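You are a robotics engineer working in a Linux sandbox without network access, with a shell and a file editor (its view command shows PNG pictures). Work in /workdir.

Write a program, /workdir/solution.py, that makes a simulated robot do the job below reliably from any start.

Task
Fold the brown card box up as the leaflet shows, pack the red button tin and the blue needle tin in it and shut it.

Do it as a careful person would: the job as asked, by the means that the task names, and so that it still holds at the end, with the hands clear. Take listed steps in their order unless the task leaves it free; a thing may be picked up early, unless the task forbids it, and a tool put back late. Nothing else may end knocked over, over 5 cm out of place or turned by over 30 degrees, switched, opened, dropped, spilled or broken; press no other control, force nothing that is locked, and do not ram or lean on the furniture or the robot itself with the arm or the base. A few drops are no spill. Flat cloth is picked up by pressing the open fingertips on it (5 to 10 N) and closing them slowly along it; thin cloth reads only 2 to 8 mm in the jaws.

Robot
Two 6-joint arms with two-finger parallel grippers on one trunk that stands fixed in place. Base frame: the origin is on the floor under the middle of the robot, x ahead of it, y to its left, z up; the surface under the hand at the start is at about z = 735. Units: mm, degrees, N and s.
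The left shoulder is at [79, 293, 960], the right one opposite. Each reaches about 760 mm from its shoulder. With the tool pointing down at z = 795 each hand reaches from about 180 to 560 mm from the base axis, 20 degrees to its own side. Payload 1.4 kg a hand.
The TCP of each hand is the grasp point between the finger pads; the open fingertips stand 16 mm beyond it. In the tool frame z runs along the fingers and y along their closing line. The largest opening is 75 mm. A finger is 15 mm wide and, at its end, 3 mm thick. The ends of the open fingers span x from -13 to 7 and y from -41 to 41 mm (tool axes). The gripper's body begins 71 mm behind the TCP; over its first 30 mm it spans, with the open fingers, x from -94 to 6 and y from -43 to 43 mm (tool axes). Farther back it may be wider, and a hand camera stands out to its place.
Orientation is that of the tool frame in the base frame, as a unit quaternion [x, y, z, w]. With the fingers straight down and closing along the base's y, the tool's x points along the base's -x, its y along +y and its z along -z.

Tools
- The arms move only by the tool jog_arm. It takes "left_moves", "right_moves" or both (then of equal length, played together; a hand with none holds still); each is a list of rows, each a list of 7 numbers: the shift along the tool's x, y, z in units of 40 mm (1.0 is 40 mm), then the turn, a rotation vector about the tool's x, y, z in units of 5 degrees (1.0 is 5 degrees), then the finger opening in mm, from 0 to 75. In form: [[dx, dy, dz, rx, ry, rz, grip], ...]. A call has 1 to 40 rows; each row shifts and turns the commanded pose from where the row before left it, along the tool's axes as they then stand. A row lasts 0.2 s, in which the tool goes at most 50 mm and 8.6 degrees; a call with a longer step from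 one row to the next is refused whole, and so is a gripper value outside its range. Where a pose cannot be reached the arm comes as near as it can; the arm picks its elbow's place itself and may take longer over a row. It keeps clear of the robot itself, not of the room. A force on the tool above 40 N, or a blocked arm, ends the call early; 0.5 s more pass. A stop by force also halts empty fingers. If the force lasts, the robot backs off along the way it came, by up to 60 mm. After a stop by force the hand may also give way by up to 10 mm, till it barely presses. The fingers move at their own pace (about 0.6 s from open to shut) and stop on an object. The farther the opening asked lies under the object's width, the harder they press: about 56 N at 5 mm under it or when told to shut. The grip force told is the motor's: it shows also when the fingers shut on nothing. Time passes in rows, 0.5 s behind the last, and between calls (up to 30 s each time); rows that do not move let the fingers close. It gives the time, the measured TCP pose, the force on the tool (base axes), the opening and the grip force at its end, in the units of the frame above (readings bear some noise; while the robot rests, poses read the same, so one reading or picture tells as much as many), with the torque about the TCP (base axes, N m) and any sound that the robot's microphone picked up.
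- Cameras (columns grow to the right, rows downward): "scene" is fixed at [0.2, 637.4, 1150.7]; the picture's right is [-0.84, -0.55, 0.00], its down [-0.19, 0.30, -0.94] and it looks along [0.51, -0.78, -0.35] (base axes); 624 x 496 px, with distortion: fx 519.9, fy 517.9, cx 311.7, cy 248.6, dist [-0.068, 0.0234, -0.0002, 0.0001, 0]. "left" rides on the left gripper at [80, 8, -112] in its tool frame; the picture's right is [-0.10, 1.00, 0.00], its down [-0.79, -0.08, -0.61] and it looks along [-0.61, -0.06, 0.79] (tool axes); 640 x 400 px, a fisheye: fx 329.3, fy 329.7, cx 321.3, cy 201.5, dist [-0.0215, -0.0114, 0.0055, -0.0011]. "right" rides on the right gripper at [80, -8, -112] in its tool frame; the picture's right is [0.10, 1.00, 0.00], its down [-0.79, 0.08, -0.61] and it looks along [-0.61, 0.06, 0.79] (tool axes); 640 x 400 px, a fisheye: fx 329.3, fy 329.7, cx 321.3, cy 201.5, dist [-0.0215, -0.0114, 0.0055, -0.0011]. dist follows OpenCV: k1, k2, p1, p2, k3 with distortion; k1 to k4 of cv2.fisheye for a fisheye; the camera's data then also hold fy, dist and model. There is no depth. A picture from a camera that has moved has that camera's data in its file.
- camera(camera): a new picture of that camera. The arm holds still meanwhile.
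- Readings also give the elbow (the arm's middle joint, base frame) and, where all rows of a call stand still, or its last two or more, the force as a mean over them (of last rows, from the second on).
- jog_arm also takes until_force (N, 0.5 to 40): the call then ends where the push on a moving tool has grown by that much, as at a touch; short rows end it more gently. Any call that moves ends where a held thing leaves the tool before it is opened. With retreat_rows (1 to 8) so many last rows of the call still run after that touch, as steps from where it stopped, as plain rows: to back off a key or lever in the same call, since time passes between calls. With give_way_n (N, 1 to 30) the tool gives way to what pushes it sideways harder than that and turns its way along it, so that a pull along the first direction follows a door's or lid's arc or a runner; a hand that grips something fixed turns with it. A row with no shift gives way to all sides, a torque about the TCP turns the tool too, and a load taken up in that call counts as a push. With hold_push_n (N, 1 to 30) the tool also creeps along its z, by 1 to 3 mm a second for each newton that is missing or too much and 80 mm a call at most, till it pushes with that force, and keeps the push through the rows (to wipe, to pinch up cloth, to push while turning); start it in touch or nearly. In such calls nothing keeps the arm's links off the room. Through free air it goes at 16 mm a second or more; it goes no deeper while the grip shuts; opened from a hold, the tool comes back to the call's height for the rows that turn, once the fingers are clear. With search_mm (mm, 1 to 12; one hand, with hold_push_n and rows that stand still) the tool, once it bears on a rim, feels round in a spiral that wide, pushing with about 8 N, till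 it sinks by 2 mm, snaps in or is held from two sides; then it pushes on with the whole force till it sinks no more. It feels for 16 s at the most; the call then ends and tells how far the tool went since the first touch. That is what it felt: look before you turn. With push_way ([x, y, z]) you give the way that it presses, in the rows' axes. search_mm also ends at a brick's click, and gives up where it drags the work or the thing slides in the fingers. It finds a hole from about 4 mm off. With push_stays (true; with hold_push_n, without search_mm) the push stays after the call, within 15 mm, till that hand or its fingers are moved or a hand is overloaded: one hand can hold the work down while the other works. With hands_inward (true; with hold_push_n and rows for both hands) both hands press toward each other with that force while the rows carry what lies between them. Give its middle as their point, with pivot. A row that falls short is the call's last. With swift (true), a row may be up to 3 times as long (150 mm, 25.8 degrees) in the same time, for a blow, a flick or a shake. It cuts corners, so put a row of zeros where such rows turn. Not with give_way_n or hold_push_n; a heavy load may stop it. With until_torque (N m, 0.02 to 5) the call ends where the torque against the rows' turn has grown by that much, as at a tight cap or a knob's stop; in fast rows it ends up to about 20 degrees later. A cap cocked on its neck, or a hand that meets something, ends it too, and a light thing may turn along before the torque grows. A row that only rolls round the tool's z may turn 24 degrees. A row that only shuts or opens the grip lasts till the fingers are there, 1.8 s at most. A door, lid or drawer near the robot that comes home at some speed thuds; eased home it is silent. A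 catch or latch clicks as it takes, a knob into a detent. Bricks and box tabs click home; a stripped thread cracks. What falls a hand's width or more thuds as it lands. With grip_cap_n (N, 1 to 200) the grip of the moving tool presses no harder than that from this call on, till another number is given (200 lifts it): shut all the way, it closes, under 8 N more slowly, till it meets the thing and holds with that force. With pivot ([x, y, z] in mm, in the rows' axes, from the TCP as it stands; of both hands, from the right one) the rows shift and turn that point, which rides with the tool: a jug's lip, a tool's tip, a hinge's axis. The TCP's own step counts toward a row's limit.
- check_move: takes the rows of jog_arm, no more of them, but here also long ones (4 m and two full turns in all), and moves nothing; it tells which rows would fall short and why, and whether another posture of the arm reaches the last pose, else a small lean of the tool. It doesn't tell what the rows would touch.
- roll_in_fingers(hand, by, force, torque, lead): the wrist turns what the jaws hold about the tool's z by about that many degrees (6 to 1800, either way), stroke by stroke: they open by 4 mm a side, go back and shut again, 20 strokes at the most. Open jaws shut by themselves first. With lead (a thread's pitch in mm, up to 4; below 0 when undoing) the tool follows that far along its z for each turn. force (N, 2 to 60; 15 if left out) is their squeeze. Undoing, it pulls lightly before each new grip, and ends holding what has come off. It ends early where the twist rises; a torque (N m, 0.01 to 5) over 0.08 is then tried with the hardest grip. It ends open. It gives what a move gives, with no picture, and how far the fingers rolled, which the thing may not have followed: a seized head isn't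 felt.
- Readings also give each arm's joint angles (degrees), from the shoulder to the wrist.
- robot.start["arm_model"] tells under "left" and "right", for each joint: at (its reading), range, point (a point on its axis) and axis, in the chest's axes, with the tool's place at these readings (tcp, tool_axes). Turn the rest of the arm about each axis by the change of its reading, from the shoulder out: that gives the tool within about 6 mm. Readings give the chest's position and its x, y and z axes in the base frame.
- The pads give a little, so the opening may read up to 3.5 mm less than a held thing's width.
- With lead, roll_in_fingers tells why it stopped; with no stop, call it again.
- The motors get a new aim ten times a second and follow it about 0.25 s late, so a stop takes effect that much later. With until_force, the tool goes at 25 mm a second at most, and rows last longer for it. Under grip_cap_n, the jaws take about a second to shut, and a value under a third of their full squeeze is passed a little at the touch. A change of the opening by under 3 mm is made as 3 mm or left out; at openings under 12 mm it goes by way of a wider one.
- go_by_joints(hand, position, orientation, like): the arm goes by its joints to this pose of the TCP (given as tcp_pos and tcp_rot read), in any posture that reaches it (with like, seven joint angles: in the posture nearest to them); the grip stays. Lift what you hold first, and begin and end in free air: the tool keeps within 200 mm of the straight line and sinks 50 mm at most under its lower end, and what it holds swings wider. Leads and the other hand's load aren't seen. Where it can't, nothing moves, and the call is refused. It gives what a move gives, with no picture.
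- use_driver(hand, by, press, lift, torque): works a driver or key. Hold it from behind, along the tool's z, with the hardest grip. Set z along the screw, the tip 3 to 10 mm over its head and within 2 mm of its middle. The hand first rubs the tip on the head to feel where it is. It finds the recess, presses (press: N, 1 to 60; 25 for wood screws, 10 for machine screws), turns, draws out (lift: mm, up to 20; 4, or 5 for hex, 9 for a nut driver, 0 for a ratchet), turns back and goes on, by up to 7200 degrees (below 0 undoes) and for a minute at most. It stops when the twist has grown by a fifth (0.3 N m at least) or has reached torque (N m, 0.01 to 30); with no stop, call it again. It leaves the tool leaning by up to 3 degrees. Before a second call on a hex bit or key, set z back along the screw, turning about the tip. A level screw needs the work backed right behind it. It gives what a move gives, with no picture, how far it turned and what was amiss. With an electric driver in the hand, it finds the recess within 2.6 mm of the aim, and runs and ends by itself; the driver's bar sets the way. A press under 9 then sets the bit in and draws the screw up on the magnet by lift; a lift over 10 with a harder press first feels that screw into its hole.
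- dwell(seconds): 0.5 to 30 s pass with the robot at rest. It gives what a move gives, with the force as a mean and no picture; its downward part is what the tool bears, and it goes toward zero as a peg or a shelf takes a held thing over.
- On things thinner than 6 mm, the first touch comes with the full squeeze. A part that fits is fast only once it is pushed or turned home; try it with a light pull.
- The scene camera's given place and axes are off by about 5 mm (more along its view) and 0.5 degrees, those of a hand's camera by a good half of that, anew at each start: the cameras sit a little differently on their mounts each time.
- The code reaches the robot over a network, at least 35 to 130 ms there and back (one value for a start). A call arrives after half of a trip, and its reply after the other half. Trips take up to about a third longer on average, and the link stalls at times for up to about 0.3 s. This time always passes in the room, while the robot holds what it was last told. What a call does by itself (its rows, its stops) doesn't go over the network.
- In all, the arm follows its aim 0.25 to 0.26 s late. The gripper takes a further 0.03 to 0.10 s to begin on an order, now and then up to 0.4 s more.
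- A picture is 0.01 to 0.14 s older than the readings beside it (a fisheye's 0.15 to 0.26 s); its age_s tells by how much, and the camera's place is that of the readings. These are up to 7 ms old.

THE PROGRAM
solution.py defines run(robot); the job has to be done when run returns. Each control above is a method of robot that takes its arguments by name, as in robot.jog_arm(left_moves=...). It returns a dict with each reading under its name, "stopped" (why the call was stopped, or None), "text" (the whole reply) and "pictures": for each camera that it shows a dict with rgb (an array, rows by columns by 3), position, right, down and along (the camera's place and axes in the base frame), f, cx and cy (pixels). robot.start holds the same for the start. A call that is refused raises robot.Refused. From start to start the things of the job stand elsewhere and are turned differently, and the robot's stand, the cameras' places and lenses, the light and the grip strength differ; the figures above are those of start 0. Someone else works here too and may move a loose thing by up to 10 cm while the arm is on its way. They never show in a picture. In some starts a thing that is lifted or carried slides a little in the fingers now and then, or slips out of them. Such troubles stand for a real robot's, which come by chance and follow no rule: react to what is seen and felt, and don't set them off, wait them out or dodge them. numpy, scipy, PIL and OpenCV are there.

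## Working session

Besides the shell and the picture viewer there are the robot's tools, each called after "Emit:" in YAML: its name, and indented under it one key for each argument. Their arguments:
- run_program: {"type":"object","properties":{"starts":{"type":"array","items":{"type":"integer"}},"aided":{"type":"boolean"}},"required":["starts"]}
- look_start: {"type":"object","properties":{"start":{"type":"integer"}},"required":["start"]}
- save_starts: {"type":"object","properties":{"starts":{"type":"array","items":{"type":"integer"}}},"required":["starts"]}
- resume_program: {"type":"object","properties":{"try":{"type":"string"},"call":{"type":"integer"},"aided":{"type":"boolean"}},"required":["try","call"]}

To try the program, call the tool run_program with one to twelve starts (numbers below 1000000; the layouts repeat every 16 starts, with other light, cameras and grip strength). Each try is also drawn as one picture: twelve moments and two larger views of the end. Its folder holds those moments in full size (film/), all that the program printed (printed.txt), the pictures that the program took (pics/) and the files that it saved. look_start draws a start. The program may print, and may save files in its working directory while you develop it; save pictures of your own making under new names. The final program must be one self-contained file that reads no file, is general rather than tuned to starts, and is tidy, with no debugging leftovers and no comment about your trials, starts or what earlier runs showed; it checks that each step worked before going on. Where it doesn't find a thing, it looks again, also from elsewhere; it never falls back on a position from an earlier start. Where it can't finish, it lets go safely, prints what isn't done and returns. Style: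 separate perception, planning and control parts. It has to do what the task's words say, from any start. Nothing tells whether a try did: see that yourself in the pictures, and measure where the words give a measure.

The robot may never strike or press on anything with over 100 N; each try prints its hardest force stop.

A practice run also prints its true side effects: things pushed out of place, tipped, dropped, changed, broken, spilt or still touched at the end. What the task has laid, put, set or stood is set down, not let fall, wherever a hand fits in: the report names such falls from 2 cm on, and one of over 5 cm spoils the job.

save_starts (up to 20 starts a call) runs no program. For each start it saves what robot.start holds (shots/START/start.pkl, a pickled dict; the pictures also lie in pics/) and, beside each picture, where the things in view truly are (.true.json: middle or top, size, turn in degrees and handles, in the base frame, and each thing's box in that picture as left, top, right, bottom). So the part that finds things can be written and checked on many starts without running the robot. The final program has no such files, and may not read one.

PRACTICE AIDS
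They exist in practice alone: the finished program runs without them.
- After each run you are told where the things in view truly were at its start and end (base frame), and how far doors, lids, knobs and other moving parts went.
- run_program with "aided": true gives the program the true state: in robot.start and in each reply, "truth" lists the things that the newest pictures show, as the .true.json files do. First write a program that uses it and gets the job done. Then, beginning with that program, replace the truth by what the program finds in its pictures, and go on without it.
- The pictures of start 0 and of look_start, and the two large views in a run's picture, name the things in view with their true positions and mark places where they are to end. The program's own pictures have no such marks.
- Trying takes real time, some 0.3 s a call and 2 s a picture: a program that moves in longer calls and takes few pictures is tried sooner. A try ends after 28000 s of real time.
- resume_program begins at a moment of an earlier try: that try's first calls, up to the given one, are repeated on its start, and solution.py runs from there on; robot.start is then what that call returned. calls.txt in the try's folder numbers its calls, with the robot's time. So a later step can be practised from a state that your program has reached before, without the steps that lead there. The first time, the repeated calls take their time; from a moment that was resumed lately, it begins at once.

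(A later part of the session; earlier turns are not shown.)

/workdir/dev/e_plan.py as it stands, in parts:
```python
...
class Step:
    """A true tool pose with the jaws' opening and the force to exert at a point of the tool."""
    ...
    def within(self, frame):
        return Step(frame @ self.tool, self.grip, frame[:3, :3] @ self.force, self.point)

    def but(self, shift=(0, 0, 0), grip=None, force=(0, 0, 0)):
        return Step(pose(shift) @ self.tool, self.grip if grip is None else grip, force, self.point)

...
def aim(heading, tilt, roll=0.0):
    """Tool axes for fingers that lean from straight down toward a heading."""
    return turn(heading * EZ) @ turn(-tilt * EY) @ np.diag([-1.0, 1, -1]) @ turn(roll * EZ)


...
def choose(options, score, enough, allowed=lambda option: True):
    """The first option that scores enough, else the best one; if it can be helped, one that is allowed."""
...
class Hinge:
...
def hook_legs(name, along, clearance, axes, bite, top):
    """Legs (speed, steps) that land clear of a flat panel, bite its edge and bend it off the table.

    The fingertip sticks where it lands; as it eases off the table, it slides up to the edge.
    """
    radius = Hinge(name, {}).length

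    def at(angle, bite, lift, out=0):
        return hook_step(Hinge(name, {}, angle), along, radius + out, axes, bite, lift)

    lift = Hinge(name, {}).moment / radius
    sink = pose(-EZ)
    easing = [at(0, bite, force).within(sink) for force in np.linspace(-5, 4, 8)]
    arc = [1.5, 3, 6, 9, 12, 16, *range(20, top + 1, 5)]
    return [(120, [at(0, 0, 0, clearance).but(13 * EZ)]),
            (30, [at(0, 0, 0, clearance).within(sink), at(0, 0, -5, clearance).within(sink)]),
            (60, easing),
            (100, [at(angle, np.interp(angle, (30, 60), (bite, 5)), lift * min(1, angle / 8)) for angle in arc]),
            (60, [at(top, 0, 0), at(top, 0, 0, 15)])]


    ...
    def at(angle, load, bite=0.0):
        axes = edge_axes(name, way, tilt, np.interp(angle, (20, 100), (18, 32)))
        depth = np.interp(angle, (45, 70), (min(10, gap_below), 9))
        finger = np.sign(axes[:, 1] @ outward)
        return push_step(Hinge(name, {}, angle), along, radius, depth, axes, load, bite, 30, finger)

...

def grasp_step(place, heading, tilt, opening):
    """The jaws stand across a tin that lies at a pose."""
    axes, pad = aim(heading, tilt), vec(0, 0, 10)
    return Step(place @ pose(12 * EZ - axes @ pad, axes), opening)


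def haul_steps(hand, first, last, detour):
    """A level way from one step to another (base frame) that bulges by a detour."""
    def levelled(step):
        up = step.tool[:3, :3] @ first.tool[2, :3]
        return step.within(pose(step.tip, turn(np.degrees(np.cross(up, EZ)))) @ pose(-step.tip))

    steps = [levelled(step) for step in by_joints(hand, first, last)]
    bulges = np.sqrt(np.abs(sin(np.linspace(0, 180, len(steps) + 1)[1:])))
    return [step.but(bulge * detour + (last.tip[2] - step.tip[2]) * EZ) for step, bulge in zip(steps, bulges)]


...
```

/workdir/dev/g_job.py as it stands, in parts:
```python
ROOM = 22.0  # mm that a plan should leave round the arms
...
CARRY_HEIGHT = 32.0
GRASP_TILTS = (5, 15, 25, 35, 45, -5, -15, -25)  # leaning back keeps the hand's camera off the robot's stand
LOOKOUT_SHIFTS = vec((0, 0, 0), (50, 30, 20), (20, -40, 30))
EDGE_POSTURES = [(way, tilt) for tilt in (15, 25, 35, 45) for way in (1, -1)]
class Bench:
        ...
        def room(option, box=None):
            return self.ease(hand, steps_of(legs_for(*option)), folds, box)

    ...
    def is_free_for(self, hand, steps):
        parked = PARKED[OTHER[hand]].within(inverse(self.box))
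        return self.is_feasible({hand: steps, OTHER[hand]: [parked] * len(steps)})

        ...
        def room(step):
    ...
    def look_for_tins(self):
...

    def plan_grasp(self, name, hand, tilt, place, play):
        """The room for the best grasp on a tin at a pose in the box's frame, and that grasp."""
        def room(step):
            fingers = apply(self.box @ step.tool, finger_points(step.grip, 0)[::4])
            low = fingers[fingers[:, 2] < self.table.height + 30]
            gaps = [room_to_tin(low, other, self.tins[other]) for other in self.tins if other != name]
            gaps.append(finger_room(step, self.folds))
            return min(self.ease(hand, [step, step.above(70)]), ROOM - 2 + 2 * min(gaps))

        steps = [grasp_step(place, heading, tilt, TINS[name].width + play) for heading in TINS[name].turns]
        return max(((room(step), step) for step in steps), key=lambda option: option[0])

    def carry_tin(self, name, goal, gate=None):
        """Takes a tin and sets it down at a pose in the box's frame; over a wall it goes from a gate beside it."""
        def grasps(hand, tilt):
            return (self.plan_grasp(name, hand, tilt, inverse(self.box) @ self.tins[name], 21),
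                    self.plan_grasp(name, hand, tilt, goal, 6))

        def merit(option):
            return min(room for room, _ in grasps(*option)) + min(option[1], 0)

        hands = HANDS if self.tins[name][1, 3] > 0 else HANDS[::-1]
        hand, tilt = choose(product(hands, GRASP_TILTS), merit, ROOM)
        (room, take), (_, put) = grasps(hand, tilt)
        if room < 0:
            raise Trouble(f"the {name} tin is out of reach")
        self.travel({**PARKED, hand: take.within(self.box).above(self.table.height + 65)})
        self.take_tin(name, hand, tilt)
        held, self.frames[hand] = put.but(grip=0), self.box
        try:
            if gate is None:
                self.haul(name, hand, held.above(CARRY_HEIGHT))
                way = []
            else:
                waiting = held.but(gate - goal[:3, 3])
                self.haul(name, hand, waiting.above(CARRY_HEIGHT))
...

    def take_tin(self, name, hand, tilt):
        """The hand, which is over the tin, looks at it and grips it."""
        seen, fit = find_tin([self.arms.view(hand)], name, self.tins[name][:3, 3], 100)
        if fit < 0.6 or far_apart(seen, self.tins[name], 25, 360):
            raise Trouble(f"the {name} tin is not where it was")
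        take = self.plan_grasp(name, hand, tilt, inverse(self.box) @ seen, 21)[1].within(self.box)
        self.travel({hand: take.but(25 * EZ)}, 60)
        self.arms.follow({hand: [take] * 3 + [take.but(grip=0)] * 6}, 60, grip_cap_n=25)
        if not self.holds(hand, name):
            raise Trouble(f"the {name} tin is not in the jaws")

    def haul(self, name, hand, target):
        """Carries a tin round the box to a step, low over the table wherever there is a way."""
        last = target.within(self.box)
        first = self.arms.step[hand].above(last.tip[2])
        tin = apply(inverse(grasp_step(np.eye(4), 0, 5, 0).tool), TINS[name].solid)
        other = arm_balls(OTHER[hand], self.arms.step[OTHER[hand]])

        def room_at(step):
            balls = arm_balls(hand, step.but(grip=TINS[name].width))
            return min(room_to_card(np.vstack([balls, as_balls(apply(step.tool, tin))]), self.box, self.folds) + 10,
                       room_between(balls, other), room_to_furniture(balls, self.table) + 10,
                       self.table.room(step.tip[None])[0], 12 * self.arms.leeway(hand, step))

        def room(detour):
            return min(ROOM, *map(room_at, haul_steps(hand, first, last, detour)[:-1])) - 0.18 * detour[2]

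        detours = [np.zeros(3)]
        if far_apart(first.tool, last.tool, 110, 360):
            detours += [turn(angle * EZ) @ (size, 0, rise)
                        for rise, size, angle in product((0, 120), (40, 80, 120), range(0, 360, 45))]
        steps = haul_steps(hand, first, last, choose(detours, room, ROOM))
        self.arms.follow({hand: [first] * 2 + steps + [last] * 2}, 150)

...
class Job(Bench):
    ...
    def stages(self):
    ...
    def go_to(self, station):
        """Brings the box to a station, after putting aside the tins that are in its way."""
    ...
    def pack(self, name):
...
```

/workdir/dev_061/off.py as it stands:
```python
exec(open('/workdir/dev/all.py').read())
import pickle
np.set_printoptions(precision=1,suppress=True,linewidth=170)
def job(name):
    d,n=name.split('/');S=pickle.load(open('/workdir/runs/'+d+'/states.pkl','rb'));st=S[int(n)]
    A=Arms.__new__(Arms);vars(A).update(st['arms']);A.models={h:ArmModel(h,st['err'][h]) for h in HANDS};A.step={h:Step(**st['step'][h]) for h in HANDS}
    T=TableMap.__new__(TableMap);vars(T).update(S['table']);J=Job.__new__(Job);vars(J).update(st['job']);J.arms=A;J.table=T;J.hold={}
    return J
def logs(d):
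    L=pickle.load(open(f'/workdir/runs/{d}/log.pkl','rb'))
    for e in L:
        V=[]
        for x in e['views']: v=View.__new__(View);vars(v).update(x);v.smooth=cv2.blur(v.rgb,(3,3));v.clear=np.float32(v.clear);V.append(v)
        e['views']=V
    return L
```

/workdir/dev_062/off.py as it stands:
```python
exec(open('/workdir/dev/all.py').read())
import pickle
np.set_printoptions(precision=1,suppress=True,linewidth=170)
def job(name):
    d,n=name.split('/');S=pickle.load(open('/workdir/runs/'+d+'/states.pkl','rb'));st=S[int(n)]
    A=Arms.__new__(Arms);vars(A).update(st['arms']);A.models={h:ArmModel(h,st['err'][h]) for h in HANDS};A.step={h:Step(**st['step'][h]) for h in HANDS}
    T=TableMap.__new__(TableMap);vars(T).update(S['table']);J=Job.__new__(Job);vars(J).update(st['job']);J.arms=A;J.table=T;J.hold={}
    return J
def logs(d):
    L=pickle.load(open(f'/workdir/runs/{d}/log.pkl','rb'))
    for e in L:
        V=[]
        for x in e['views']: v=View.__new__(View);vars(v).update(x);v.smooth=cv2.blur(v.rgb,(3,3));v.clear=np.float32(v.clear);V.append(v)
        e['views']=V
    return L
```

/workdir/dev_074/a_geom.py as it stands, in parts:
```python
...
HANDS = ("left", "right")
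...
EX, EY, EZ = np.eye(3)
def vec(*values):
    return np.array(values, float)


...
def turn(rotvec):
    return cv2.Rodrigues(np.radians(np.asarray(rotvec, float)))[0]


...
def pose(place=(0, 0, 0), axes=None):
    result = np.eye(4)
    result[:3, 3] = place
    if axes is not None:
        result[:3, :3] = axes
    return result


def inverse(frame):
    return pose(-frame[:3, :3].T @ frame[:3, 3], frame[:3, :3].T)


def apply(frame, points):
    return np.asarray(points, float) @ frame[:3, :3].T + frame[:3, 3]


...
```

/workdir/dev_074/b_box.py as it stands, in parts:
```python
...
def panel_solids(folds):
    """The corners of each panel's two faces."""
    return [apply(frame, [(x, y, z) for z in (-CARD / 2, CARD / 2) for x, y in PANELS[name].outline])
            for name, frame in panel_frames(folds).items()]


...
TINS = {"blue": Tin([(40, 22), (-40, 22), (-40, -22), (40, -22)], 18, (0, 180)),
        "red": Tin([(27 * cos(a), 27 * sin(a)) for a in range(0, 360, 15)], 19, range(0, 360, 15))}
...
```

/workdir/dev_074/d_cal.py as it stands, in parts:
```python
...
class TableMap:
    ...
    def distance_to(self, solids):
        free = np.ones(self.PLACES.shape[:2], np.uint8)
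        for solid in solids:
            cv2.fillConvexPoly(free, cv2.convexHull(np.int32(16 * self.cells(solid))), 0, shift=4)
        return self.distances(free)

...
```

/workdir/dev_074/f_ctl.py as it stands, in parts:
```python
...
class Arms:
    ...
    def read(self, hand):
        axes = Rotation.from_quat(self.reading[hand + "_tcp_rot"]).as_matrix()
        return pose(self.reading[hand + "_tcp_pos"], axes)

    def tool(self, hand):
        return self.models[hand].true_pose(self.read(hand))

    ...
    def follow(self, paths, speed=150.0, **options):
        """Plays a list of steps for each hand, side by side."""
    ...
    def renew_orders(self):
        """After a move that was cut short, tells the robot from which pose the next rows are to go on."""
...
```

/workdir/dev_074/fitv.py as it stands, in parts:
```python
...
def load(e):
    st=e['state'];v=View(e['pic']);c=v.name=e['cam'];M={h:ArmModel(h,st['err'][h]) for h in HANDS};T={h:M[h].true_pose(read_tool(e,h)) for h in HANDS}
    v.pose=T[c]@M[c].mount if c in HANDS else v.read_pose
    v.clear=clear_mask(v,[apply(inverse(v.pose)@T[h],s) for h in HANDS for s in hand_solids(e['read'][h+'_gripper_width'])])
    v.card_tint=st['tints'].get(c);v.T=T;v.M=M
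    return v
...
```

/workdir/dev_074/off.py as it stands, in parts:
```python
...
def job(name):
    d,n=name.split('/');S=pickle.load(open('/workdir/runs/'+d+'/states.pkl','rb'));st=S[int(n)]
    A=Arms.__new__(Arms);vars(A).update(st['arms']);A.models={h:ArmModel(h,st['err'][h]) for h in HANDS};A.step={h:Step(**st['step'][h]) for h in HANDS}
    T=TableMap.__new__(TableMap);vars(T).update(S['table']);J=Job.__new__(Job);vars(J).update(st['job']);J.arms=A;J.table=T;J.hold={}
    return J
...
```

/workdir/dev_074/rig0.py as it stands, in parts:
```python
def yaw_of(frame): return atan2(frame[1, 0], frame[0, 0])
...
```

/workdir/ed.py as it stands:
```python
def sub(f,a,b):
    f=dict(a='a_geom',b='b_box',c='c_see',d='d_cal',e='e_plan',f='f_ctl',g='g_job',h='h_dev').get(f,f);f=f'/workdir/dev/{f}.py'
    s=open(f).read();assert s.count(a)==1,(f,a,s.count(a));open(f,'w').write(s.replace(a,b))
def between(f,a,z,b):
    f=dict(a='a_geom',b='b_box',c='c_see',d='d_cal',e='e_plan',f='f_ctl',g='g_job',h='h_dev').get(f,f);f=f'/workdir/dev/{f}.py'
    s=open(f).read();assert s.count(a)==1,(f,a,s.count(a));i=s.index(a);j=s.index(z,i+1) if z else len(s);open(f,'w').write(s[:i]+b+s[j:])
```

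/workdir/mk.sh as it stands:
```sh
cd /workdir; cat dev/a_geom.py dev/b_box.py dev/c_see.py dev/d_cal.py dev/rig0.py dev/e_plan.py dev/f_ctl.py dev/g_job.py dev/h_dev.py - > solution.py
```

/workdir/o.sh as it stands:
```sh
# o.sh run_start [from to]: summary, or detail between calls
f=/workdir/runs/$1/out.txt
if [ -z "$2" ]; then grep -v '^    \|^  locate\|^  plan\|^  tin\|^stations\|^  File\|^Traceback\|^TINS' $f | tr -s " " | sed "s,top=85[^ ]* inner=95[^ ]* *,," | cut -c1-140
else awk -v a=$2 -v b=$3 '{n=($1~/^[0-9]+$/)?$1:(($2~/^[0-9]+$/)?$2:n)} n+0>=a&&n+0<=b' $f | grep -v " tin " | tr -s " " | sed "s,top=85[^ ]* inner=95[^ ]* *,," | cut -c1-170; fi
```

```bash
cd /workdir; cat runs/076_start51/out.txt | cut -c1-150; grep -n "ARM_ROOT *=" -A2 dev/a_geom.py; grep -n "def joints_for" -A32 dev/a_geom.py
```

```text
LOOK 32 t78 [457 -24 y-31]<453 -28 y-31> q0.98
  tin 32 blue [657. -18.] y43 fit 0.28 ([221.0, -158.0, 744.0], -101.0, 0)
  tin 32 red [624. 166.] y14 fit 0.70 ([614.0, 155.0, 744.0], -143.0, 0)
  tin 39 blue [ 225. -160.] y77 fit 1.00 ([221.0, -158.0, 744.0], -101.0, 0)
  tin 39 red [612. 155.] y-2 fit 1.77 ([614.0, 155.0, 744.0], -143.0, 0)
TINS 39
PLACE [ 225. -160.] 77
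  0 0 18Y 14n 12n 7n 3n
  0 10 27Y 25Y 23Y 19Y 13n
  180 0 0n -39n -59n -96n -128n
  180 10 9n -21n -38n -70n -98n
PLACE [ 205. -160.] 77
  0 0 -2n -6n -8n -13n -17n
  0 10 7n 5n 3n -1n -7n
  180 0 -20n -50n -71n -106n -135n
  180 10 -11n -28n -46n -78n -104n
PLACE [ 200. -260.] 90
  0 0 -17n -17n -17n -17n -17n
  0 10 -8n -6n -6n -5n -7n
  180 0 -17n -17n -17n -17n -75n
  180 10 -8n -6n -6n -5n -47n
PLACE [ 200. -166.] 0
  0 0 7Y -20Y -20n -20n -36n
  0 10 7Y -20Y -20n -20n -36n
  180 0 -44n -36n -37n -83n -122n
  180 10 -44n -36n -25n -57n -92n
PLACE [ 200. -260.] 0
  0 0 7Y -20n -20n -20n -650n
  0 10 7Y -20n -20n -20n -650n
  180 0 -131n -109n -129n -153n -167n
  180 10 -44n -64n -86n -115n -133n
PLACE [ 200. -100.] 45
  0 0 19n -17n -20n -20n -32n
  0 10 20n 0n -17n -20n -30n
  180 0 -137n -148n -154n -164n -172n
  180 10 -154n -174n -182n -177n -168n
real 47 cpu 3 checks 2
101:ARM_ROOT = {hand: vec(60, 300 * SIGN[hand], 960) for hand in HANDS}
102-SHOULDER_OUT, UPPER_ARM, FOREARM, FOREARM_BEND, WRIST_LINK = 20.0, 264.0, 252.24, 13.76, 74.0
103-WRIST_TO_TCP = vec(44, 0, 166.3)
135:def joints_for(hand, tool):
136-    """Elbow-up joint angles for a tool pose; the elbow's is negative beyond reach."""
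137-    s = SIGN[hand]
138-    axes = tool[:3, :3]
139-    wrist = tool[:3, 3] - axes @ WRIST_TO_TCP - ARM_ROOT[hand]
140-    heading = atan2(wrist[1], wrist[0])
141-    out = vec(cos(heading), sin(heading), 0)
142-    across = vec(-out[1], out[0], 0)
143-    pitch = wrap(atan2(axes[2, 2], axes[:, 2] @ out) + 60) - 60
144-    link = cos(pitch) * out + sin(pitch) * EZ
145-    normal = -sin(pitch) * out + cos(pitch) * EZ
146-    reach = wrist - WRIST_LINK * link - SHOULDER_OUT * out
147-    span = np.linalg.norm(reach)
148-    cosine = (span**2 - UPPER_ARM**2 - FOREARM**2) / (2 * UPPER_ARM * FOREARM)
149-    bend = np.degrees(np.arccos(np.clip(cosine, -1, 1)))
150-    lift = atan2(reach[2], reach @ out) + atan2(FOREARM * sin(bend), UPPER_ARM + FOREARM * cos(bend))
151-    sway = -np.degrees(np.arcsin(np.clip(axes[:, 2] @ across, -1, 1)))
152-    rest = (np.column_stack([-normal, across, link]) @ turn(sway * EX)).T @ axes
153-    q = vec(-s * heading, 90 - lift, bend + FOREARM_BEND, lift - bend - FOREARM_BEND - pitch,
154-            90 - s * sway, -s * atan2(rest[1, 0], rest[0, 0]))
155-    if cosine > 1:
156-        q[2] = UPPER_ARM + FOREARM - span
157-    return q
158-
159-
160-def joint_margin(hand, tool):
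161-    """Degrees left to the nearest joint limit or to the stretched elbow."""
162-    q = joints_for(hand, tool)
163-    return min((q - JOINT_LOW).min(), (JOINT_HIGH - q).min(), (q[2] - FOREARM_BEND - 10) / 2)
164-
165-
166-def joint_strain(hand, tool, point, force):
167-    """How far the joints must be ordered beyond their place to exert a force at a point."""
```

```bash
cd /workdir; cat > /tmp/cov.py <<'E'
exec(open('/workdir/dev/off.py').read())
import glob
from multiprocessing import Pool
def one(d):
    rng=np.random.default_rng(1);out=[]
    S=pickle.load(open(d+'/states.pkl','rb'));ks=sorted(k for k in S if k!='table')
    first=ks[0];late=[k for k in ks if S[k]['stage']==13]
    moved=[n for n in TINS if late and np.linalg.norm((S[first]['job']['tins'][n]-S[late[-1]]['job']['tins'][n])[:3,3])>20]
    for k,names in ((first,moved),(late[-1],TINS)) if late else ():
        J=job(f'{d[5:]}/{k}');card=J.table.distance_to([apply(J.box,s) for s in panel_solids(J.folds) if s[:,2].min()<10])
        for n in names:
            for _ in range(12):
                P=pose(turn(rng.uniform(0,360)*EZ)@vec(rng.uniform(40,100),0,0))@J.tins[n];c=apply(P,TINS[n].solid)
                if J.table.at(card,c).min()<5 or J.table.room(c).min()<5: continue
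                h='left' if P[1,3]>0 else 'right';best=-99
                for t in GRASP_TILTS:
                    best=max(best,J.plan_grasp(n,h,t,inverse(J.box)@P,21)[0])
                    if best>=20: break
                out.append((d[5:],k==first,n,P[:2,3].round(),round(yaw_of(P)),round(best)))
    return out
if __name__=='__main__':
    R=sum(Pool(4).map(one,sorted(glob.glob('runs/067_*')+glob.glob('runs/075_*'))),[])
    print(len(R));[print(*r) for r in R if r[-1]<18]
E
time python3 /tmp/cov.py; grep -n "class TableMap" -A52 dev/*.py | cut -d- -f3-
```

```text
799
067_start41 True blue [ 206. -343.] 101 -2
067_start41 True blue [ 205. -327.] 101 -4
067_start46 False blue [ 268. -155.] 20 12
067_start46 False blue [ 252. -195.] 20 14
067_start46 False blue [ 230. -197.] 20 15
067_start46 False blue [ 253. -161.] 20 15
067_start46 False blue [ 276. -181.] 20 17
075_start51 True blue [ 211. -184.] 77 5
075_start51 True blue [ 210. -168.] 77 3
075_start51 False blue [ 209. -329.] 77 3
075_start51 False red [526. 314.] 0 -1
075_start61 False blue [ 432. -249.] 100 10
075_start61 False blue [ 435. -392.] 100 0
075_start66 False blue [ 212. -270.] 114 15
dev/d_cal.py:170:class TableMap:
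    """How far each place lies inside the bare table (negative outside of it)."""

    CELL = 5
    PLACES = np.moveaxis(np.mgrid[0:1000:CELL, -700:700:CELL], 0, -1).astype(float)

    def __init__(self, views, height, loose):
        self.height = height
        ground = np.pad(self.PLACES, ((0, 0), (0, 0), (0, 1)), constant_values=height)
        votes = sum(sample(evidence(view, "table"), view.project(view.pose, ground)) for view in views)
        bare = (votes > 0) | (self.distance_to(loose) < 15)
        bare = cv2.morphologyEx(bare.astype(np.uint8), cv2.MORPH_CLOSE, np.ones((5, 5), np.uint8))
        self.depth = self.distances(bare) - self.distances(1 - bare)

    def distances(self, mask):
        return self.CELL * cv2.distanceTransform(mask, cv2.DIST_L2, 5)

    def cells(self, points):
        return ((np.asarray(points)[..., :2] - self.PLACES[0, 0]) / self.CELL)[..., ::-1]

    def distance_to(self, solids):
        free = np.ones(self.PLACES.shape[:2], np.uint8)
        for solid in solids:
            cv2.fillConvexPoly(free, cv2.convexHull(np.int32(16 * self.cells(solid))), 0, shift=4)
        return self.distances(free)

    def at(self, chart, points):
        return sample(chart, self.cells(points))

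    def room(self, points):
        return self.at(self.depth, points)


real	0m15.898s
user	0m30.553s
sys	0m0.200s
```

```bash
cd /workdir; python3 - <<'E'
exec(open('/workdir/ed.py').read())
between('e','def grasp_step(','def haul_steps','''def grasp_step(place, heading, opening, tilt, sway=0.0):
    """The jaws stand across a tin that lies at a pose; they sway along their closing line."""
    axes, pad = turn(heading * EZ) @ turn(sway * EX) @ aim(0, tilt), vec(0, 0, 10)
    return Step(place @ pose(12 * EZ - axes @ pad, axes), opening)


''')
between('g','GRASP_TILTS = ','LOOKOUT_SHIFTS','''# Tilt and sway; leaning back or aside keeps the hand off the robot's stand.
GRASP_POSTURES = [(tilt, sway) for sway in (0, 10, -10) for tilt in (5, 15, 25, 35, 45, -5, -15, -25)]
''')
sub('g','def plan_grasp(self, name, hand, tilt, place, play):','def plan_grasp(self, name, hand, posture, place, play):')
sub('g','grasp_step(place, heading, tilt, TINS[name].width + play)','grasp_step(place, heading, TINS[name].width + play, *posture)')
between('g','        def grasps(hand, tilt):','        if room < 0:','''        def grasps(hand, posture):
            return (self.plan_grasp(name, hand, posture, inverse(self.box) @ self.tins[name], 21),
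                    self.plan_grasp(name, hand, posture[:1], goal, 6))

        def merit(option):
            tilt, sway = option[1]
            return min(room for room, _ in grasps(*option)) + min(tilt, 0) - abs(sway) / 2

        hands = HANDS if self.tins[name][1, 3] > 0 else HANDS[::-1]
        hand, posture = choose(product(hands, GRASP_POSTURES), merit, ROOM,
                               lambda option: self.is_free_for(option[0], [grasps(*option)[0][1]]))
        (room, take), (_, put) = grasps(hand, posture)
''')
sub('g','self.take_tin(name, hand, tilt)','self.take_tin(name, hand, posture)')
sub('g','def take_tin(self, name, hand, tilt):','def take_tin(self, name, hand, posture):')
sub('g','''        take = self.plan_grasp(name, hand, tilt, inverse(self.box) @ seen, 21)[1].within(self.box)''','''        take = self.plan_grasp(name, hand, posture, inverse(self.box) @ seen, 21)[1].within(self.box)''')
sub('g','''        self.arms.follow({hand: [take] * 3 + [take.but(grip=0)] * 6}, 60, grip_cap_n=25)''','''        self.arms.follow({hand: [take]}, 15, until_force=20)
        self.arms.follow({hand: [take.but(grip=0)] * 6}, grip_cap_n=25)''')
E
cat > /tmp/g.py <<'E'
exec(open('/workdir/dev/off.py').read())
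import glob,time
from multiprocessing import Pool
class Stop(Exception): pass
def one(d):
    S=pickle.load(open(d+'/states.pkl','rb'));ks=sorted(k for k in S if k!='table');out=d[5:]
    for st,n in ((13,'red'),(14,'blue')):
        late=[k for k in ks if S[k]['stage']==st]
        if not late: continue
        J=job(f'{d[5:]}/{late[-1]}');J.is_free_for=lambda *a:True;J.travel=lambda *a:None;t=time.process_time()
        def tk(name,hand,p): raise Stop(f' {hand} {p} {time.process_time()-t:.1f}s')
        J.take_tin=tk
        try: J.pack(n)
        except Stop as e: out+=str(e)
    return out
print(*Pool(4).map(one,sorted(glob.glob('runs/067_*')+glob.glob('runs/075_*'))),sep='\n')
E
python3 /tmp/g.py
```

```text
067_start38 left (5, 0) 0.4s right (5, 0) 0.0s
067_start39 left (5, 0) 0.4s right (5, 0) 0.0s
067_start40 left (5, 0) 0.4s right (5, 0) 0.0s
067_start41 left (5, 0) 0.4s right (5, 0) 0.0s
067_start42 left (5, 0) 0.4s right (5, 0) 0.0s
067_start43 left (5, 0) 0.4s right (5, 0) 0.0s
067_start44 left (5, 0) 0.4s right (5, 0) 0.0s
067_start45 left (5, 0) 0.4s right (5, 0) 0.0s
067_start46 left (5, 0) 0.4s right (-15, 0) 0.5s
067_start47 left (5, 0) 0.4s right (5, 0) 0.0s
067_start48 left (5, 0) 0.4s right (5, 0) 0.0s
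067_start49 left (5, 0) 0.4s right (5, 0) 0.0s
075_start51 left (35, 0) 0.8s right (5, 0) 0.0s
075_start60 left (5, 0) 0.4s right (5, 0) 0.0s
075_start61 left (5, 0) 0.4s right (15, 0) 0.0s
075_start62 left (5, 0) 0.4s right (5, 0) 0.0s
075_start63
075_start64 left (5, 0) 0.4s right (5, 0) 0.0s
075_start65 left (5, 0) 0.4s right (5, 0) 0.0s
075_start66 left (5, 0) 0.4s right (5, 0) 0.0s
```

```bash
cd /workdir; python3 - <<'E'
exec(open('/workdir/ed.py').read())
sub('g','grasp_step(np.eye(4), 0, 5, 0)','grasp_step(np.eye(4), 0, 0, 5)')
E
grep -n "grasp_step(" dev/[a-h]_*.py | cut -c1-150
sh mk.sh <<'E'
_run=run
def run(r):
    global RESUME
    RESUME='075_start51/24' if r.start['clock']<100 else '075_start63/255'
    _run(r)
def main():
    A=J.arms
    if '63' in RESUME: return stages(7)
    for h in HANDS: A.ordered[h]=A.read(h);A.step[h]=Step(A.tool(h),75);A.cut_short.add(h)
    A.renew_orders();J.look_for_tins();J.go_to(None)
E
```

```text
dev/e_plan.py:472:def grasp_step(place, heading, opening, tilt, sway=0.0):
dev/g_job.py:219:        steps = [grasp_step(place, heading, TINS[name].width + play, *posture) for heading in TINS[name].turns]
dev/g_job.py:278:        tin = apply(inverse(grasp_step(np.eye(4), 0, 0, 5).tool), TINS[name].solid)
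```

Emit:
resume_program:
  try: "074_start51"
  call: 53
  aided: true

```text
start 51: the program ran to its end; ended at 166 s after 72 calls; force stops 0; side effects: none; picture: runs/077_start51/film.png
truly, at the start (base frame, mm): brown card box middle [453.0, -28.0, 736.0], turned -121.0 degrees; red button tin middle [614.0, 155.0, 744.0], turned -143.0 degrees; brown card box inside top [454.0, -29.0, 738.0], turned -121.0 degrees; blue needle tin middle [301.0, -177.0, 744.0], turned -105.0 degrees; brown card box right front ear middle [313.0, -61.0, 736.0], turned to -0.0 degrees (shut 90.0, open 0.0); brown card box right side middle [401.0, -114.0, 736.0], turned to -0.0 degrees (shut 90.0, open 0.0); brown card box front wall middle [366.0, 25.0, 736.0], turned to -0.0 degrees (shut 90.0, open 0.0); brown card box wall top middle [342.0, 39.0, 736.0], turned to -0.0 degrees (shut 90.0, open 0.0); brown card box inner wall middle [318.0, 53.0, 736.0], turned to 0.0 degrees (shut 90.0, open 0.0); brown card box right back ear middle [487.0, -166.0, 736.0], turned to 0.0 degrees (shut 90.0, open 0.0); brown card box back wall middle [539.0, -80.0, 736.0], turned to -0.0 degrees (shut 90.0, open 0.0); brown card box left front ear middle [417.0, 112.0, 736.0], turned to -0.0 degrees (shut 90.0, open 0.0); brown card box left side middle [505.0, 59.0, 736.0], turned to -0.0 degrees (shut 90.0, open 0.0); brown card box right lid wing middle [578.0, -209.0, 736.0], turned to 0.0 degrees (shut 90.0, open 0.0); brown card box left back ear middle [591.0, 7.0, 736.0], turned to 0.0 degrees (shut 90.0, open 0.0); brown card box lid middle [622.0, -129.0, 736.0], turned to 0.0 degrees (shut 90.0, open 0.0)
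truly, at the end (base frame, mm): brown card box middle [453.0, -28.0, 736.0], turned -121.0 degrees; red button tin middle [550.0, 286.0, 744.0], turned -76.0 degrees; brown card box inside top [454.0, -29.0, 738.0], turned -121.0 degrees; blue needle tin middle [254.0, -263.0, 744.0], turned -104.0 degrees; brown card box right side middle [401.0, -114.0, 736.0], turned to -0.0 degrees (shut 90.0, open 0.0); brown card box left front ear middle [417.0, 112.0, 736.0], turned to -0.0 degrees (shut 90.0, open 0.0); brown card box right front ear middle [313.0, -61.0, 736.0], turned to -0.0 degrees (shut 90.0, open 0.0); brown card box inner wall middle [318.0, 53.0, 736.0], turned to 0.0 degrees (shut 90.0, open 0.0); brown card box right back ear middle [487.0, -166.0, 736.0], turned to 0.0 degrees (shut 90.0, open 0.0); brown card box wall top middle [342.0, 39.0, 736.0], turned to -0.0 degrees (shut 90.0, open 0.0); brown card box front wall middle [366.0, 25.0, 736.0], turned to -0.0 degrees (shut 90.0, open 0.0); brown card box right lid wing middle [578.0, -209.0, 736.0], turned to 0.0 degrees (shut 90.0, open 0.0); brown card box left side middle [505.0, 59.0, 736.0], turned to -0.0 degrees (shut 90.0, open 0.0); brown card box back wall middle [539.0, -80.0, 736.0], turned to -0.0 degrees (shut 90.0, open 0.0); brown card box lid middle [622.0, -129.0, 736.0], turned to 0.0 degrees (shut 90.0, open 0.0)
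truly, parts that move: brown card box right front ear turns from 90 (shut) to 0 (open) degrees: -0 at the start, -0 to -0 on the way, -0 at the end; brown card box right side turns from 90 (shut) to 0 (open) degrees: -0 at the start, -0 to -0 on the way, -0 at the end; brown card box front wall turns from 90 (shut) to 0 (open) degrees: -0 at the start, -0 to -0 on the way, -0 at the end; brown card box wall top turns from 90 (shut) to 0 (open) degrees: -0 at the start, -0 to -0 on the way, -0 at the end; brown card box inner wall turns from 90 (shut) to 0 (open) degrees: 0 at the start, 0 to 0 on the way, 0 at the end; brown card box right back ear turns from 90 (shut) to 0 (open) degrees: 0 at the start, 0 to 0 on the way, 0 at the end; brown card box back wall turns from 90 (shut) to 0 (open) degrees: -0 at the start, -0 to -0 on the way, -0 at the end; brown card box left front ear turns from 90 (shut) to 0 (open) degrees: -0 at the start, -0 to -0 on the way, -0 at the end
```

Emit:
resume_program:
  try: "075_start63"
  call: 255
  aided: true

```text
start 63: the program ran to its end; ended at 538 s after 81 calls; force stops 0; side effects: none; picture: runs/078_start63/film.png
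truly, at the start (base frame, mm): brown card box middle [436.0, 18.0, 736.0], turned -71.0 degrees; red button tin middle [403.0, 270.0, 744.0], turned -58.0 degrees; brown card box inside top [437.0, 19.0, 738.0], turned -71.0 degrees; blue needle tin middle [393.0, -268.0, 744.0], turned -95.0 degrees; brown card box left front ear middle [306.0, 81.0, 736.0], turned to -0.0 degrees (shut 90.0, open 0.0); brown card box right front ear middle [371.0, -110.0, 736.0], turned to -0.0 degrees (shut 90.0, open 0.0); brown card box inner wall middle [287.0, -32.0, 736.0], turned to 0.0 degrees (shut 90.0, open 0.0); brown card box wall top middle [313.0, -23.0, 736.0], turned to -0.0 degrees (shut 90.0, open 0.0); brown card box front wall middle [340.0, -14.0, 736.0], turned to -0.0 degrees (shut 90.0, open 0.0); brown card box left side middle [403.0, 114.0, 736.0], turned to -0.0 degrees (shut 90.0, open 0.0); brown card box right side middle [468.0, -78.0, 736.0], turned to -0.0 degrees (shut 90.0, open 0.0); brown card box left back ear middle [499.0, 146.0, 736.0], turned to 0.0 degrees (shut 90.0, open 0.0); brown card box back wall middle [532.0, 51.0, 736.0], turned to -0.0 degrees (shut 90.0, open 0.0); brown card box right back ear middle [563.0, -45.0, 736.0], turned to 0.0 degrees (shut 90.0, open 0.0); brown card box left lid wing middle [596.0, 168.0, 736.0], turned to 0.0 degrees (shut 90.0, open 0.0); brown card box lid middle [622.0, 81.0, 736.0], turned to 0.0 degrees (shut 90.0, open 0.0)
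truly, at the end (base frame, mm): brown card box middle [435.0, 0.0, 737.0], turned -145.0 degrees; red button tin middle [414.0, 332.0, 744.0], turned -58.0 degrees; brown card box inside top [436.0, -2.0, 738.0], turned -145.0 degrees; blue needle tin middle [387.0, -306.0, 744.0], turned -95.0 degrees; brown card box wall top middle [394.0, 60.0, 786.0], turned to 88.8 degrees (shut 90.0, open 0.0); brown card box front wall middle [392.0, 63.0, 761.0], turned to 89.4 degrees (shut 90.0, open 0.0); brown card box right back ear middle [440.0, -94.0, 761.0], turned to 75.8 degrees (shut 90.0, open 0.0); brown card box inner wall middle [396.0, 57.0, 761.0], turned to 90.3 degrees (shut 90.0, open 0.0); brown card box right side middle [373.0, -44.0, 761.0], turned to 90.3 degrees (shut 90.0, open 0.0); brown card box right lid wing middle [475.0, -217.0, 737.0], turned to 0.0 degrees (shut 90.0, open 0.0); brown card box back wall middle [493.0, -83.0, 737.0], turned to 0.1 degrees (shut 90.0, open 0.0); brown card box left side middle [498.0, 43.0, 761.0], turned to 90.3 degrees (shut 90.0, open 0.0); brown card box left back ear middle [521.0, -37.0, 761.0], turned to 78.2 degrees (shut 90.0, open 0.0); brown card box lid middle [548.0, -162.0, 737.0], turned to -0.1 degrees (shut 90.0, open 0.0); brown card box lid flap middle [600.0, -237.0, 737.0], turned to 0.0 degrees (shut 90.0, open 0.0); brown card box left lid wing middle [624.0, -113.0, 737.0], turned to 0.0 degrees (shut 90.0, open 0.0)
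truly, parts that move: brown card box left front ear turns from 90 (shut) to 0 (open) degrees: -0 at the start, -72.1 to 142.3 on the way, 89.6 at the end; brown card box right front ear turns from 90 (shut) to 0 (open) degrees: -0 at the start, -65.4 to 145.3 on the way, 89.6 at the end; brown card box inner wall turns from 90 (shut) to 0 (open) degrees: 0 at the start, 0 to 110.6 on the way, 90.3 at the end; brown card box wall top turns from 90 (shut) to 0 (open) degrees: -0 at the start, -0 to 97.4 on the way, 88.8 at the end; brown card box front wall turns from 90 (shut) to 0 (open) degrees: -0 at the start, -0 to 90.6 on the way, 89.4 at the end; brown card box left side turns from 90 (shut) to 0 (open) degrees: -0 at the start, -0 to 158.8 on the way, 90.3 at the end; brown card box right side turns from 90 (shut) to 0 (open) degrees: -0 at the start, -0 to 156.8 on the way, 90.3 at the end; brown card box left back ear turns from 90 (shut) to 0 (open) degrees: 0 at the start, -72.1 to 134.7 on the way, 78.2 at the end
```

```bash
cd /workdir; sh o.sh 077_start51; sh o.sh 078_start63 255 330 | sed -E 's/ (ls|rs|lbe|rbe|lfe|rfe)=-?[0-9/]+//g' | grep -v "locate\|plan" | cut -c1-130
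```

```text
LOOK 32 t78 [457 -24 y-31]<453 -28 y-31> q0.98
 carry blue [ 260. -265. 732.4]
 NO 40 left hand would fall short: row 2 (row 2: the arm would meet the robot's body; short by 4.0 mm and 0.0 degrees; another posture of
 haul [ 224. -158. 766.] [ 238. -184. 766.] [ 249. -210. 766.] [ 256. -237. 766.] [ 260. -264. 766.]
LOOK 61 t116 [457 -25 y-31]<453 -28 y-31> q0.98
 carry red [555. 300. 732.4]
 haul [629. 161. 766.] [611. 195. 766.] [593. 231. 766.] [574. 267. 766.] [556. 304. 766.]
LOOK 89 t160 [457 -25 y-31]<453 -28 y-31> q0.98
real 107 cpu 10 checks 13
 264 r [43.3 -4.7 -2.4] e[-0.7 -4.7 -2.4] F[-1 2 17] <433 2 736 y-54 t0>
 265 l [-185.3 39.6 -0.7] e[-0.6 -0.4 1.3] F[ 0 -1 10] 
 266 l [-177.4 39.4 0. ] e[ 0.6 -0.6 2. ] F[-8 -2 3] 
 267 l [-120.4 44.5 79. ] e[22.3 4.5 1.7] F[-4 -1 0] 
 268 l [-152.1 40.3 89.7] e[ 1.8 0.3 -1. ] F[ 3 1 -1] 
LOOK 274 t433 [430 2 y-55]<433 2 y-54> q0.75 front=1/1
 283 r [42.2 -5.6 -2.7] e[-1.8 -5.6 -2.7] F[ 0 2 17] 
 284 l [-187.2 39.1 -0.2] e[-1. -0.9 1.8] F[ 0 0 13] 
 285 l [-183.3 38. 0.2] e[-5.3 -2. 2.2] F[-9 -2 11] 
 286 l [-133.7 41.9 76.8] e[ 9. 1.9 -0.5] F[-5 -2 1] front=42 inner=11 top=12
 287 l [-151.8 40.6 88.8] e[ 2.1 0.6 -1.9] F[4 2 0] front=15 inner=0 top=1
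LOOK 293 t459 [430 1 y-55]<433 2 y-54> q0.75 front=15/15
 302 r [39.6 -7.7 -6.1] e[ 1.6 -7.7 -6.1] F[-2 -1 15] 
 303 l [-73.4 40.7 83.3] e[4.3 0.7 2.9] F[-5 -2 0] front=89 inner=6 top=7
 304 l [-50.7 40.8 21.7] e[-6.2 0.8 0.5] F[2 1 5] <433 1 736 y-54 t0> inner=47 top=97
 305 l [-67.3 41.1 12.5] e[4.2 1.1 2.5] F[-4 -2 7] w21.8/21.0N inner=72 top=89
 306 l [-72. 40.1 12.7] e[-0.5 0.1 2.7] F[-4 -1 6] w8.3/60.0N <434 1 736 y-55 t0> inner=111 top=70
 307 l [-72.2 40.6 12.6] e[-0.7 0.6 2.6] F[-5 -1 6] w8.3/60.1N 
 308 l [-71.2 40.4 12.8] e[1.5 0.4 2.8] F[-7 1 11] w9.8/60.8N <435 1 737 y-55 t0> front=91 inner=106 top=75
!! 309 ['heard: click, click']
 309 l [-71.6 40.7 13.9] e[1.9 0.7 3.9] F[-10 1 14] w11.7/59.8N <435 0 738 y-55 t1> inner=100 top=81
 310 l [-72.8 39.3 10.5] e[ 0.7 -0.7 0.5] F[1 0 1] <435 0 736 y-55 t0>
 311 l [-73.8 39.5 8.2] e[-0.9 -0.5 -1.8] F[ 4 1 -2] 
 312 l [-72.1 40.2 68.9] e[ 0.2 0.2 -1.1] F[5 2 0] w28.6/0.0N 
LOOK 318 t503 [432 2 y-56]<435 0 y-55> q0.82 front=90/90
 325 l [-68.6 -1.6 48.8] e[ 0.9 -1.6 -1.7] F[-1 -1 19] inner=92 top=87
 326 l [-68.5 -1.4 48.4] e[ 1. -1.4 -2.1] F[ 1 -1 21] 
 327 l [-68.7 -1.6 47.6] e[ 0.8 -1.6 -2.9] F[-3 -2 25] <435 0 737 y-55 t0>
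 328 l [-68.7 -1.7 47.2] e[ 0.8 -1.7 -3.3] F[-3 -1 26] <435 0 736 y-55 t0>
 330 l [-69.4 -0.4 56.1] e[ 0.1 -0.4 -2.4] F[ 3 1 -2] <435 0 737 y-55 t0> inner=90
```

```bash
cd /workdir; python3 - <<'E'
exec(open('/workdir/ed.py').read())
sub('e','''    easing = [at(0, bite, force).within(sink) for force in np.linspace(-5, 4, 8)]
    arc = [1.5, 3, 6,''','''    easing = [at(0, bite, -5).within(pose(height * EZ)) for height in np.linspace(-1, 4.5, 10)]
    arc = [3, 6,''')
E
sh mk.sh </dev/null; python3 dev/dry.py 2 | tail -3
```

```text
DONE
real 37 cpu 38 checks 88
```

Emit:
run_program:
  starts: [67,68,69,70,71,72,73,74,75,79]
  aided: true

```text
start 67: the program ran to its end; ended at 1095 s after 684 calls; force stops 0; side effects: none; picture: runs/079_start67/film.png
truly, at the start (base frame, mm): brown card box middle [453.0, -28.0, 736.0], turned -121.0 degrees; red button tin middle [614.0, 155.0, 744.0], turned -143.0 degrees; brown card box inside top [454.0, -29.0, 738.0], turned -121.0 degrees; blue needle tin middle [301.0, -177.0, 744.0], turned -105.0 degrees; brown card box right side middle [401.0, -114.0, 736.0], turned to -0.0 degrees (shut 90.0, open 0.0); brown card box right front ear middle [313.0, -61.0, 736.0], turned to -0.0 degrees (shut 90.0, open 0.0); brown card box right back ear middle [487.0, -166.0, 736.0], turned to 0.0 degrees (shut 90.0, open 0.0); brown card box front wall middle [366.0, 25.0, 736.0], turned to -0.0 degrees (shut 90.0, open 0.0); brown card box back wall middle [539.0, -80.0, 736.0], turned to -0.0 degrees (shut 90.0, open 0.0); brown card box wall top middle [342.0, 39.0, 736.0], turned to -0.0 degrees (shut 90.0, open 0.0); brown card box right lid wing middle [578.0, -209.0, 736.0], turned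 to 0.0 degrees (shut 90.0, open 0.0); brown card box inner wall middle [318.0, 53.0, 736.0], turned to 0.0 degrees (shut 90.0, open 0.0); brown card box lid middle [622.0, -129.0, 736.0], turned to 0.0 degrees (shut 90.0, open 0.0); brown card box left side middle [505.0, 59.0, 736.0], turned to -0.0 degrees (shut 90.0, open 0.0); brown card box left front ear middle [417.0, 112.0, 736.0], turned to -0.0 degrees (shut 90.0, open 0.0); brown card box left back ear middle [591.0, 7.0, 736.0], turned to 0.0 degrees (shut 90.0, open 0.0)
truly, at the end (base frame, mm): brown card box middle [404.0, 37.0, 736.0], turned -158.0 degrees; brown card box wall top middle [377.0, 105.0, 786.0], turned to 88.5 degrees (shut 90.0, open 0.0); brown card box lid flap middle [380.0, 97.0, 765.0], turned to 87.1 degrees (shut 90.0, open 0.0); brown card box front wall middle [376.0, 108.0, 761.0], turned to 89.4 degrees (shut 90.0, open 0.0); brown card box inner wall middle [378.0, 101.0, 761.0], turned to 90.7 degrees (shut 90.0, open 0.0); brown card box lid middle [407.0, 30.0, 785.0], turned to 92.5 degrees (shut 90.0, open 0.0); brown card box right back ear middle [387.0, -49.0, 761.0], turned to 90.5 degrees (shut 90.0, open 0.0); brown card box right lid wing middle [339.0, 6.0, 767.0], turned to 88.9 degrees (shut 90.0, open 0.0); brown card box right side middle [334.0, 8.0, 761.0], turned to 90.3 degrees (shut 90.0, open 0.0); brown card box back wall middle [434.0, -35.0, 761.0], turned to 87.5 degrees (shut 90.0, open 0.0); brown card box left lid wing middle [471.0, 59.0, 767.0], turned to 96.5 degrees (shut 90.0, open 0.0); brown card box left side middle [475.0, 65.0, 761.0], turned to 90.2 degrees (shut 90.0, open 0.0)
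truly, parts that move: brown card box right side turns from 90 (shut) to 0 (open) degrees: -0 at the start, -0 to 159.8 on the way, 90.3 at the end; brown card box right front ear turns from 90 (shut) to 0 (open) degrees: -0 at the start, -75.3 to 147.3 on the way, 89.6 at the end; brown card box right back ear turns from 90 (shut) to 0 (open) degrees: 0 at the start, -75.2 to 155 on the way, 90.5 at the end; brown card box front wall turns from 90 (shut) to 0 (open) degrees: -0 at the start, -0 to 90.6 on the way, 89.4 at the end; brown card box back wall turns from 90 (shut) to 0 (open) degrees: -0 at the start, -1 to 90.6 on the way, 87.5 at the end; brown card box wall top turns from 90 (shut) to 0 (open) degrees: -0 at the start, -0.4 to 97.5 on the way, 88.5 at the end; brown card box right lid wing turns from 90 (shut) to 0 (open) degrees: 0 at the start, 0 to 166 on the way, 88.9 at the end; brown card box inner wall turns from 90 (shut) to 0 (open) degrees: 0 at the start, -0.1 to 110.5 on the way, 90.7 at the end

start 68: the program ran to its end; ended at 1022 s after 631 calls; force stops 0; side effects: none; picture: runs/079_start68/film.png
truly, at the start (base frame, mm): brown card box middle [455.0, -79.0, 736.0], turned -103.0 degrees; red button tin middle [413.0, 127.0, 744.0], turned -103.0 degrees; brown card box inside top [456.0, -80.0, 738.0], turned -103.0 degrees; blue needle tin middle [439.0, -339.0, 744.0], turned -79.0 degrees; brown card box right front ear middle [331.0, -154.0, 736.0], turned to -0.0 degrees (shut 90.0, open 0.0); brown card box right side middle [431.0, -178.0, 736.0], turned to -0.0 degrees (shut 90.0, open 0.0); brown card box front wall middle [356.0, -56.0, 736.0], turned to -0.0 degrees (shut 90.0, open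 0.0); brown card box right back ear middle [529.0, -201.0, 736.0], turned to 0.0 degrees (shut 90.0, open 0.0); brown card box wall top middle [329.0, -49.0, 736.0], turned to -0.0 degrees (shut 90.0, open 0.0); brown card box inner wall middle [302.0, -43.0, 736.0], turned to 0.0 degrees (shut 90.0, open 0.0); brown card box back wall middle [553.0, -103.0, 736.0], turned to -0.0 degrees (shut 90.0, open 0.0); brown card box left front ear middle [378.0, 43.0, 736.0], turned to -0.0 degrees (shut 90.0, open 0.0); brown card box right lid wing middle [628.0, -214.0, 736.0], turned to 0.0 degrees (shut 90.0, open 0.0); brown card box left side middle [478.0, 19.0, 736.0], turned to -0.0 degrees (shut 90.0, open 0.0); brown card box lid middle [646.0, -125.0, 736.0], turned to 0.0 degrees (shut 90.0, open 0.0); small orange t-shirt middle [601.0, 468.0, 766.0], its own corners (two of the hem, then the upper outer ends) [[569.0, 457.0, 744.0], [595.0, 450.0, 736.0], [659.0, 382.0, 736.0], [574.0, 568.0, 737.0]], the middle of its top edge [645.0, 485.0, 737.0], 21% lying open
truly, at the end (base frame, mm): brown card box middle [420.0, 44.0, 736.0], turned -159.0 degrees; brown card box wall top middle [393.0, 112.0, 786.0], turned to 88.4 degrees (shut 90.0, open 0.0); brown card box front wall middle [392.0, 115.0, 761.0], turned to 89.4 degrees (shut 90.0, open 0.0); brown card box lid flap middle [396.0, 104.0, 764.0], turned to 86.4 degrees (shut 90.0, open 0.0); brown card box inner wall middle [395.0, 109.0, 761.0], turned to 90.8 degrees (shut 90.0, open 0.0); brown card box right back ear middle [400.0, -43.0, 761.0], turned to 89.6 degrees (shut 90.0, open 0.0); brown card box lid middle [422.0, 37.0, 785.0], turned to 93.2 degrees (shut 90.0, open 0.0); brown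 card box right lid wing middle [354.0, 14.0, 766.0], turned to 89.8 degrees (shut 90.0, open 0.0); brown card box back wall middle [447.0, -29.0, 761.0], turned to 87.5 degrees (shut 90.0, open 0.0); brown card box right side middle [348.0, 16.0, 761.0], turned to 90.2 degrees (shut 90.0, open 0.0); brown card box left side middle [491.0, 71.0, 761.0], turned to 90.2 degrees (shut 90.0, open 0.0); small orange t-shirt middle [601.0, 468.0, 766.0], its own corners (two of the hem, then the upper outer ends) [[569.0, 457.0, 744.0], [595.0, 450.0, 736.0], [659.0, 382.0, 736.0], [574.0, 568.0, 737.0]], the middle of its top edge [645.0, 485.0, 737.0], 21% lying open
truly, parts that move: brown card box right front ear turns from 90 (shut) to 0 (open) degrees: -0 at the start, -72.3 to 148.8 on the way, 89.6 at the end; brown card box right side turns from 90 (shut) to 0 (open) degrees: -0 at the start, -0 to 158.9 on the way, 90.2 at the end; brown card box front wall turns from 90 (shut) to 0 (open) degrees: -0 at the start, -0 to 90.6 on the way, 89.4 at the end; brown card box right back ear turns from 90 (shut) to 0 (open) degrees: 0 at the start, -72.3 to 159.2 on the way, 89.6 at the end; brown card box wall top turns from 90 (shut) to 0 (open) degrees: -0 at the start, -1.6 to 97.3 on the way, 88.4 at the end; brown card box inner wall turns from 90 (shut) to 0 (open) degrees: 0 at the start, -1.3 to 110.4 on the way, 90.8 at the end; brown card box back wall turns from 90 (shut) to 0 (open) degrees: -0 at the start, -0.5 to 90.7 on the way, 87.5 at the end; brown card box left front ear turns from 90 (shut) to 0 (open) degrees: -0 at the start, -67.6 to 144.9 on the way, 89.6 at the end

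start 69: the program ran to its end; ended at 1054 s after 644 calls; force stops 0; side effects: none; picture: runs/079_start69/film.png
truly, at the start (base frame, mm): brown card box middle [351.0, -72.0, 736.0], turned -87.0 degrees; red button tin middle [330.0, 204.0, 744.0], turned -74.0 degrees; brown card box inside top [352.0, -71.0, 738.0], turned -87.0 degrees; blue needle tin middle [306.0, -283.0, 744.0], turned -101.0 degrees; brown card box right side middle [357.0, -173.0, 736.0], turned to -0.0 degrees (shut 90.0, open 0.0); brown card box right front ear middle [254.0, -179.0, 736.0], turned to -0.0 degrees (shut 90.0, open 0.0); brown card box right back ear middle [457.0, -166.0, 736.0], turned to 0.0 degrees (shut 90.0, open 0.0); brown card box left front ear middle [242.0, 23.0, 736.0], turned to -0.0 degrees (shut 90.0, open 0.0); brown card box front wall middle [249.0, -78.0, 736.0], turned to -0.0 degrees (shut 90.0, open 0.0); brown card box back wall middle [452.0, -65.0, 736.0], turned to -0.0 degrees (shut 90.0, open 0.0); brown card box left side middle [344.0, 29.0, 736.0], turned to -0.0 degrees (shut 90.0, open 0.0); brown card box wall top middle [222.0, -79.0, 736.0], turned to -0.0 degrees (shut 90.0, open 0.0); brown card box inner wall middle [194.0, -81.0, 736.0], turned to 0.0 degrees (shut 90.0, open 0.0); brown card box right lid wing middle [556.0, -150.0, 736.0], turned to 0.0 degrees (shut 90.0, open 0.0); brown card box left back ear middle [445.0, 35.0, 736.0], turned to 0.0 degrees (shut 90.0, open 0.0); brown card box lid middle [547.0, -60.0, 736.0], turned to 0.0 degrees (shut 90.0, open 0.0)
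truly, at the end (base frame, mm): brown card box middle [414.0, 48.0, 736.0], turned -159.0 degrees; brown card box wall top middle [388.0, 117.0, 786.0], turned to 88.1 degrees (shut 90.0, open 0.0); brown card box lid flap middle [391.0, 109.0, 765.0], turned to 87.0 degrees (shut 90.0, open 0.0); brown card box front wall middle [387.0, 120.0, 761.0], turned to 89.4 degrees (shut 90.0, open 0.0); brown card box inner wall middle [389.0, 114.0, 762.0], turned to 91.0 degrees (shut 90.0, open 0.0); brown card box lid middle [417.0, 42.0, 785.0], turned to 92.6 degrees (shut 90.0, open 0.0); brown card box right back ear middle [395.0, -38.0, 761.0], turned to 89.7 degrees (shut 90.0, open 0.0); brown card box right lid wing middle [348.0, 19.0, 767.0], turned to 88.9 degrees (shut 90.0, open 0.0); brown card box back wall middle [442.0, -24.0, 761.0], turned to 87.5 degrees (shut 90.0, open 0.0); brown card box right side middle [343.0, 21.0, 761.0], turned to 90.1 degrees (shut 90.0, open 0.0); brown card box left side middle [486.0, 76.0, 761.0], turned to 90.2 degrees (shut 90.0, open 0.0); small orange t-shirt middle [501.0, 518.0, 766.0], its own corners (two of the hem, then the upper outer ends) [[469.0, 507.0, 744.0], [495.0, 500.0, 736.0], [559.0, 432.0, 736.0], [474.0, 618.0, 737.0]], the middle of its top edge [545.0, 535.0, 737.0], 21% lying open; card box leaflet middle [789.0, -79.0, 868.0], turned -92.0 degrees
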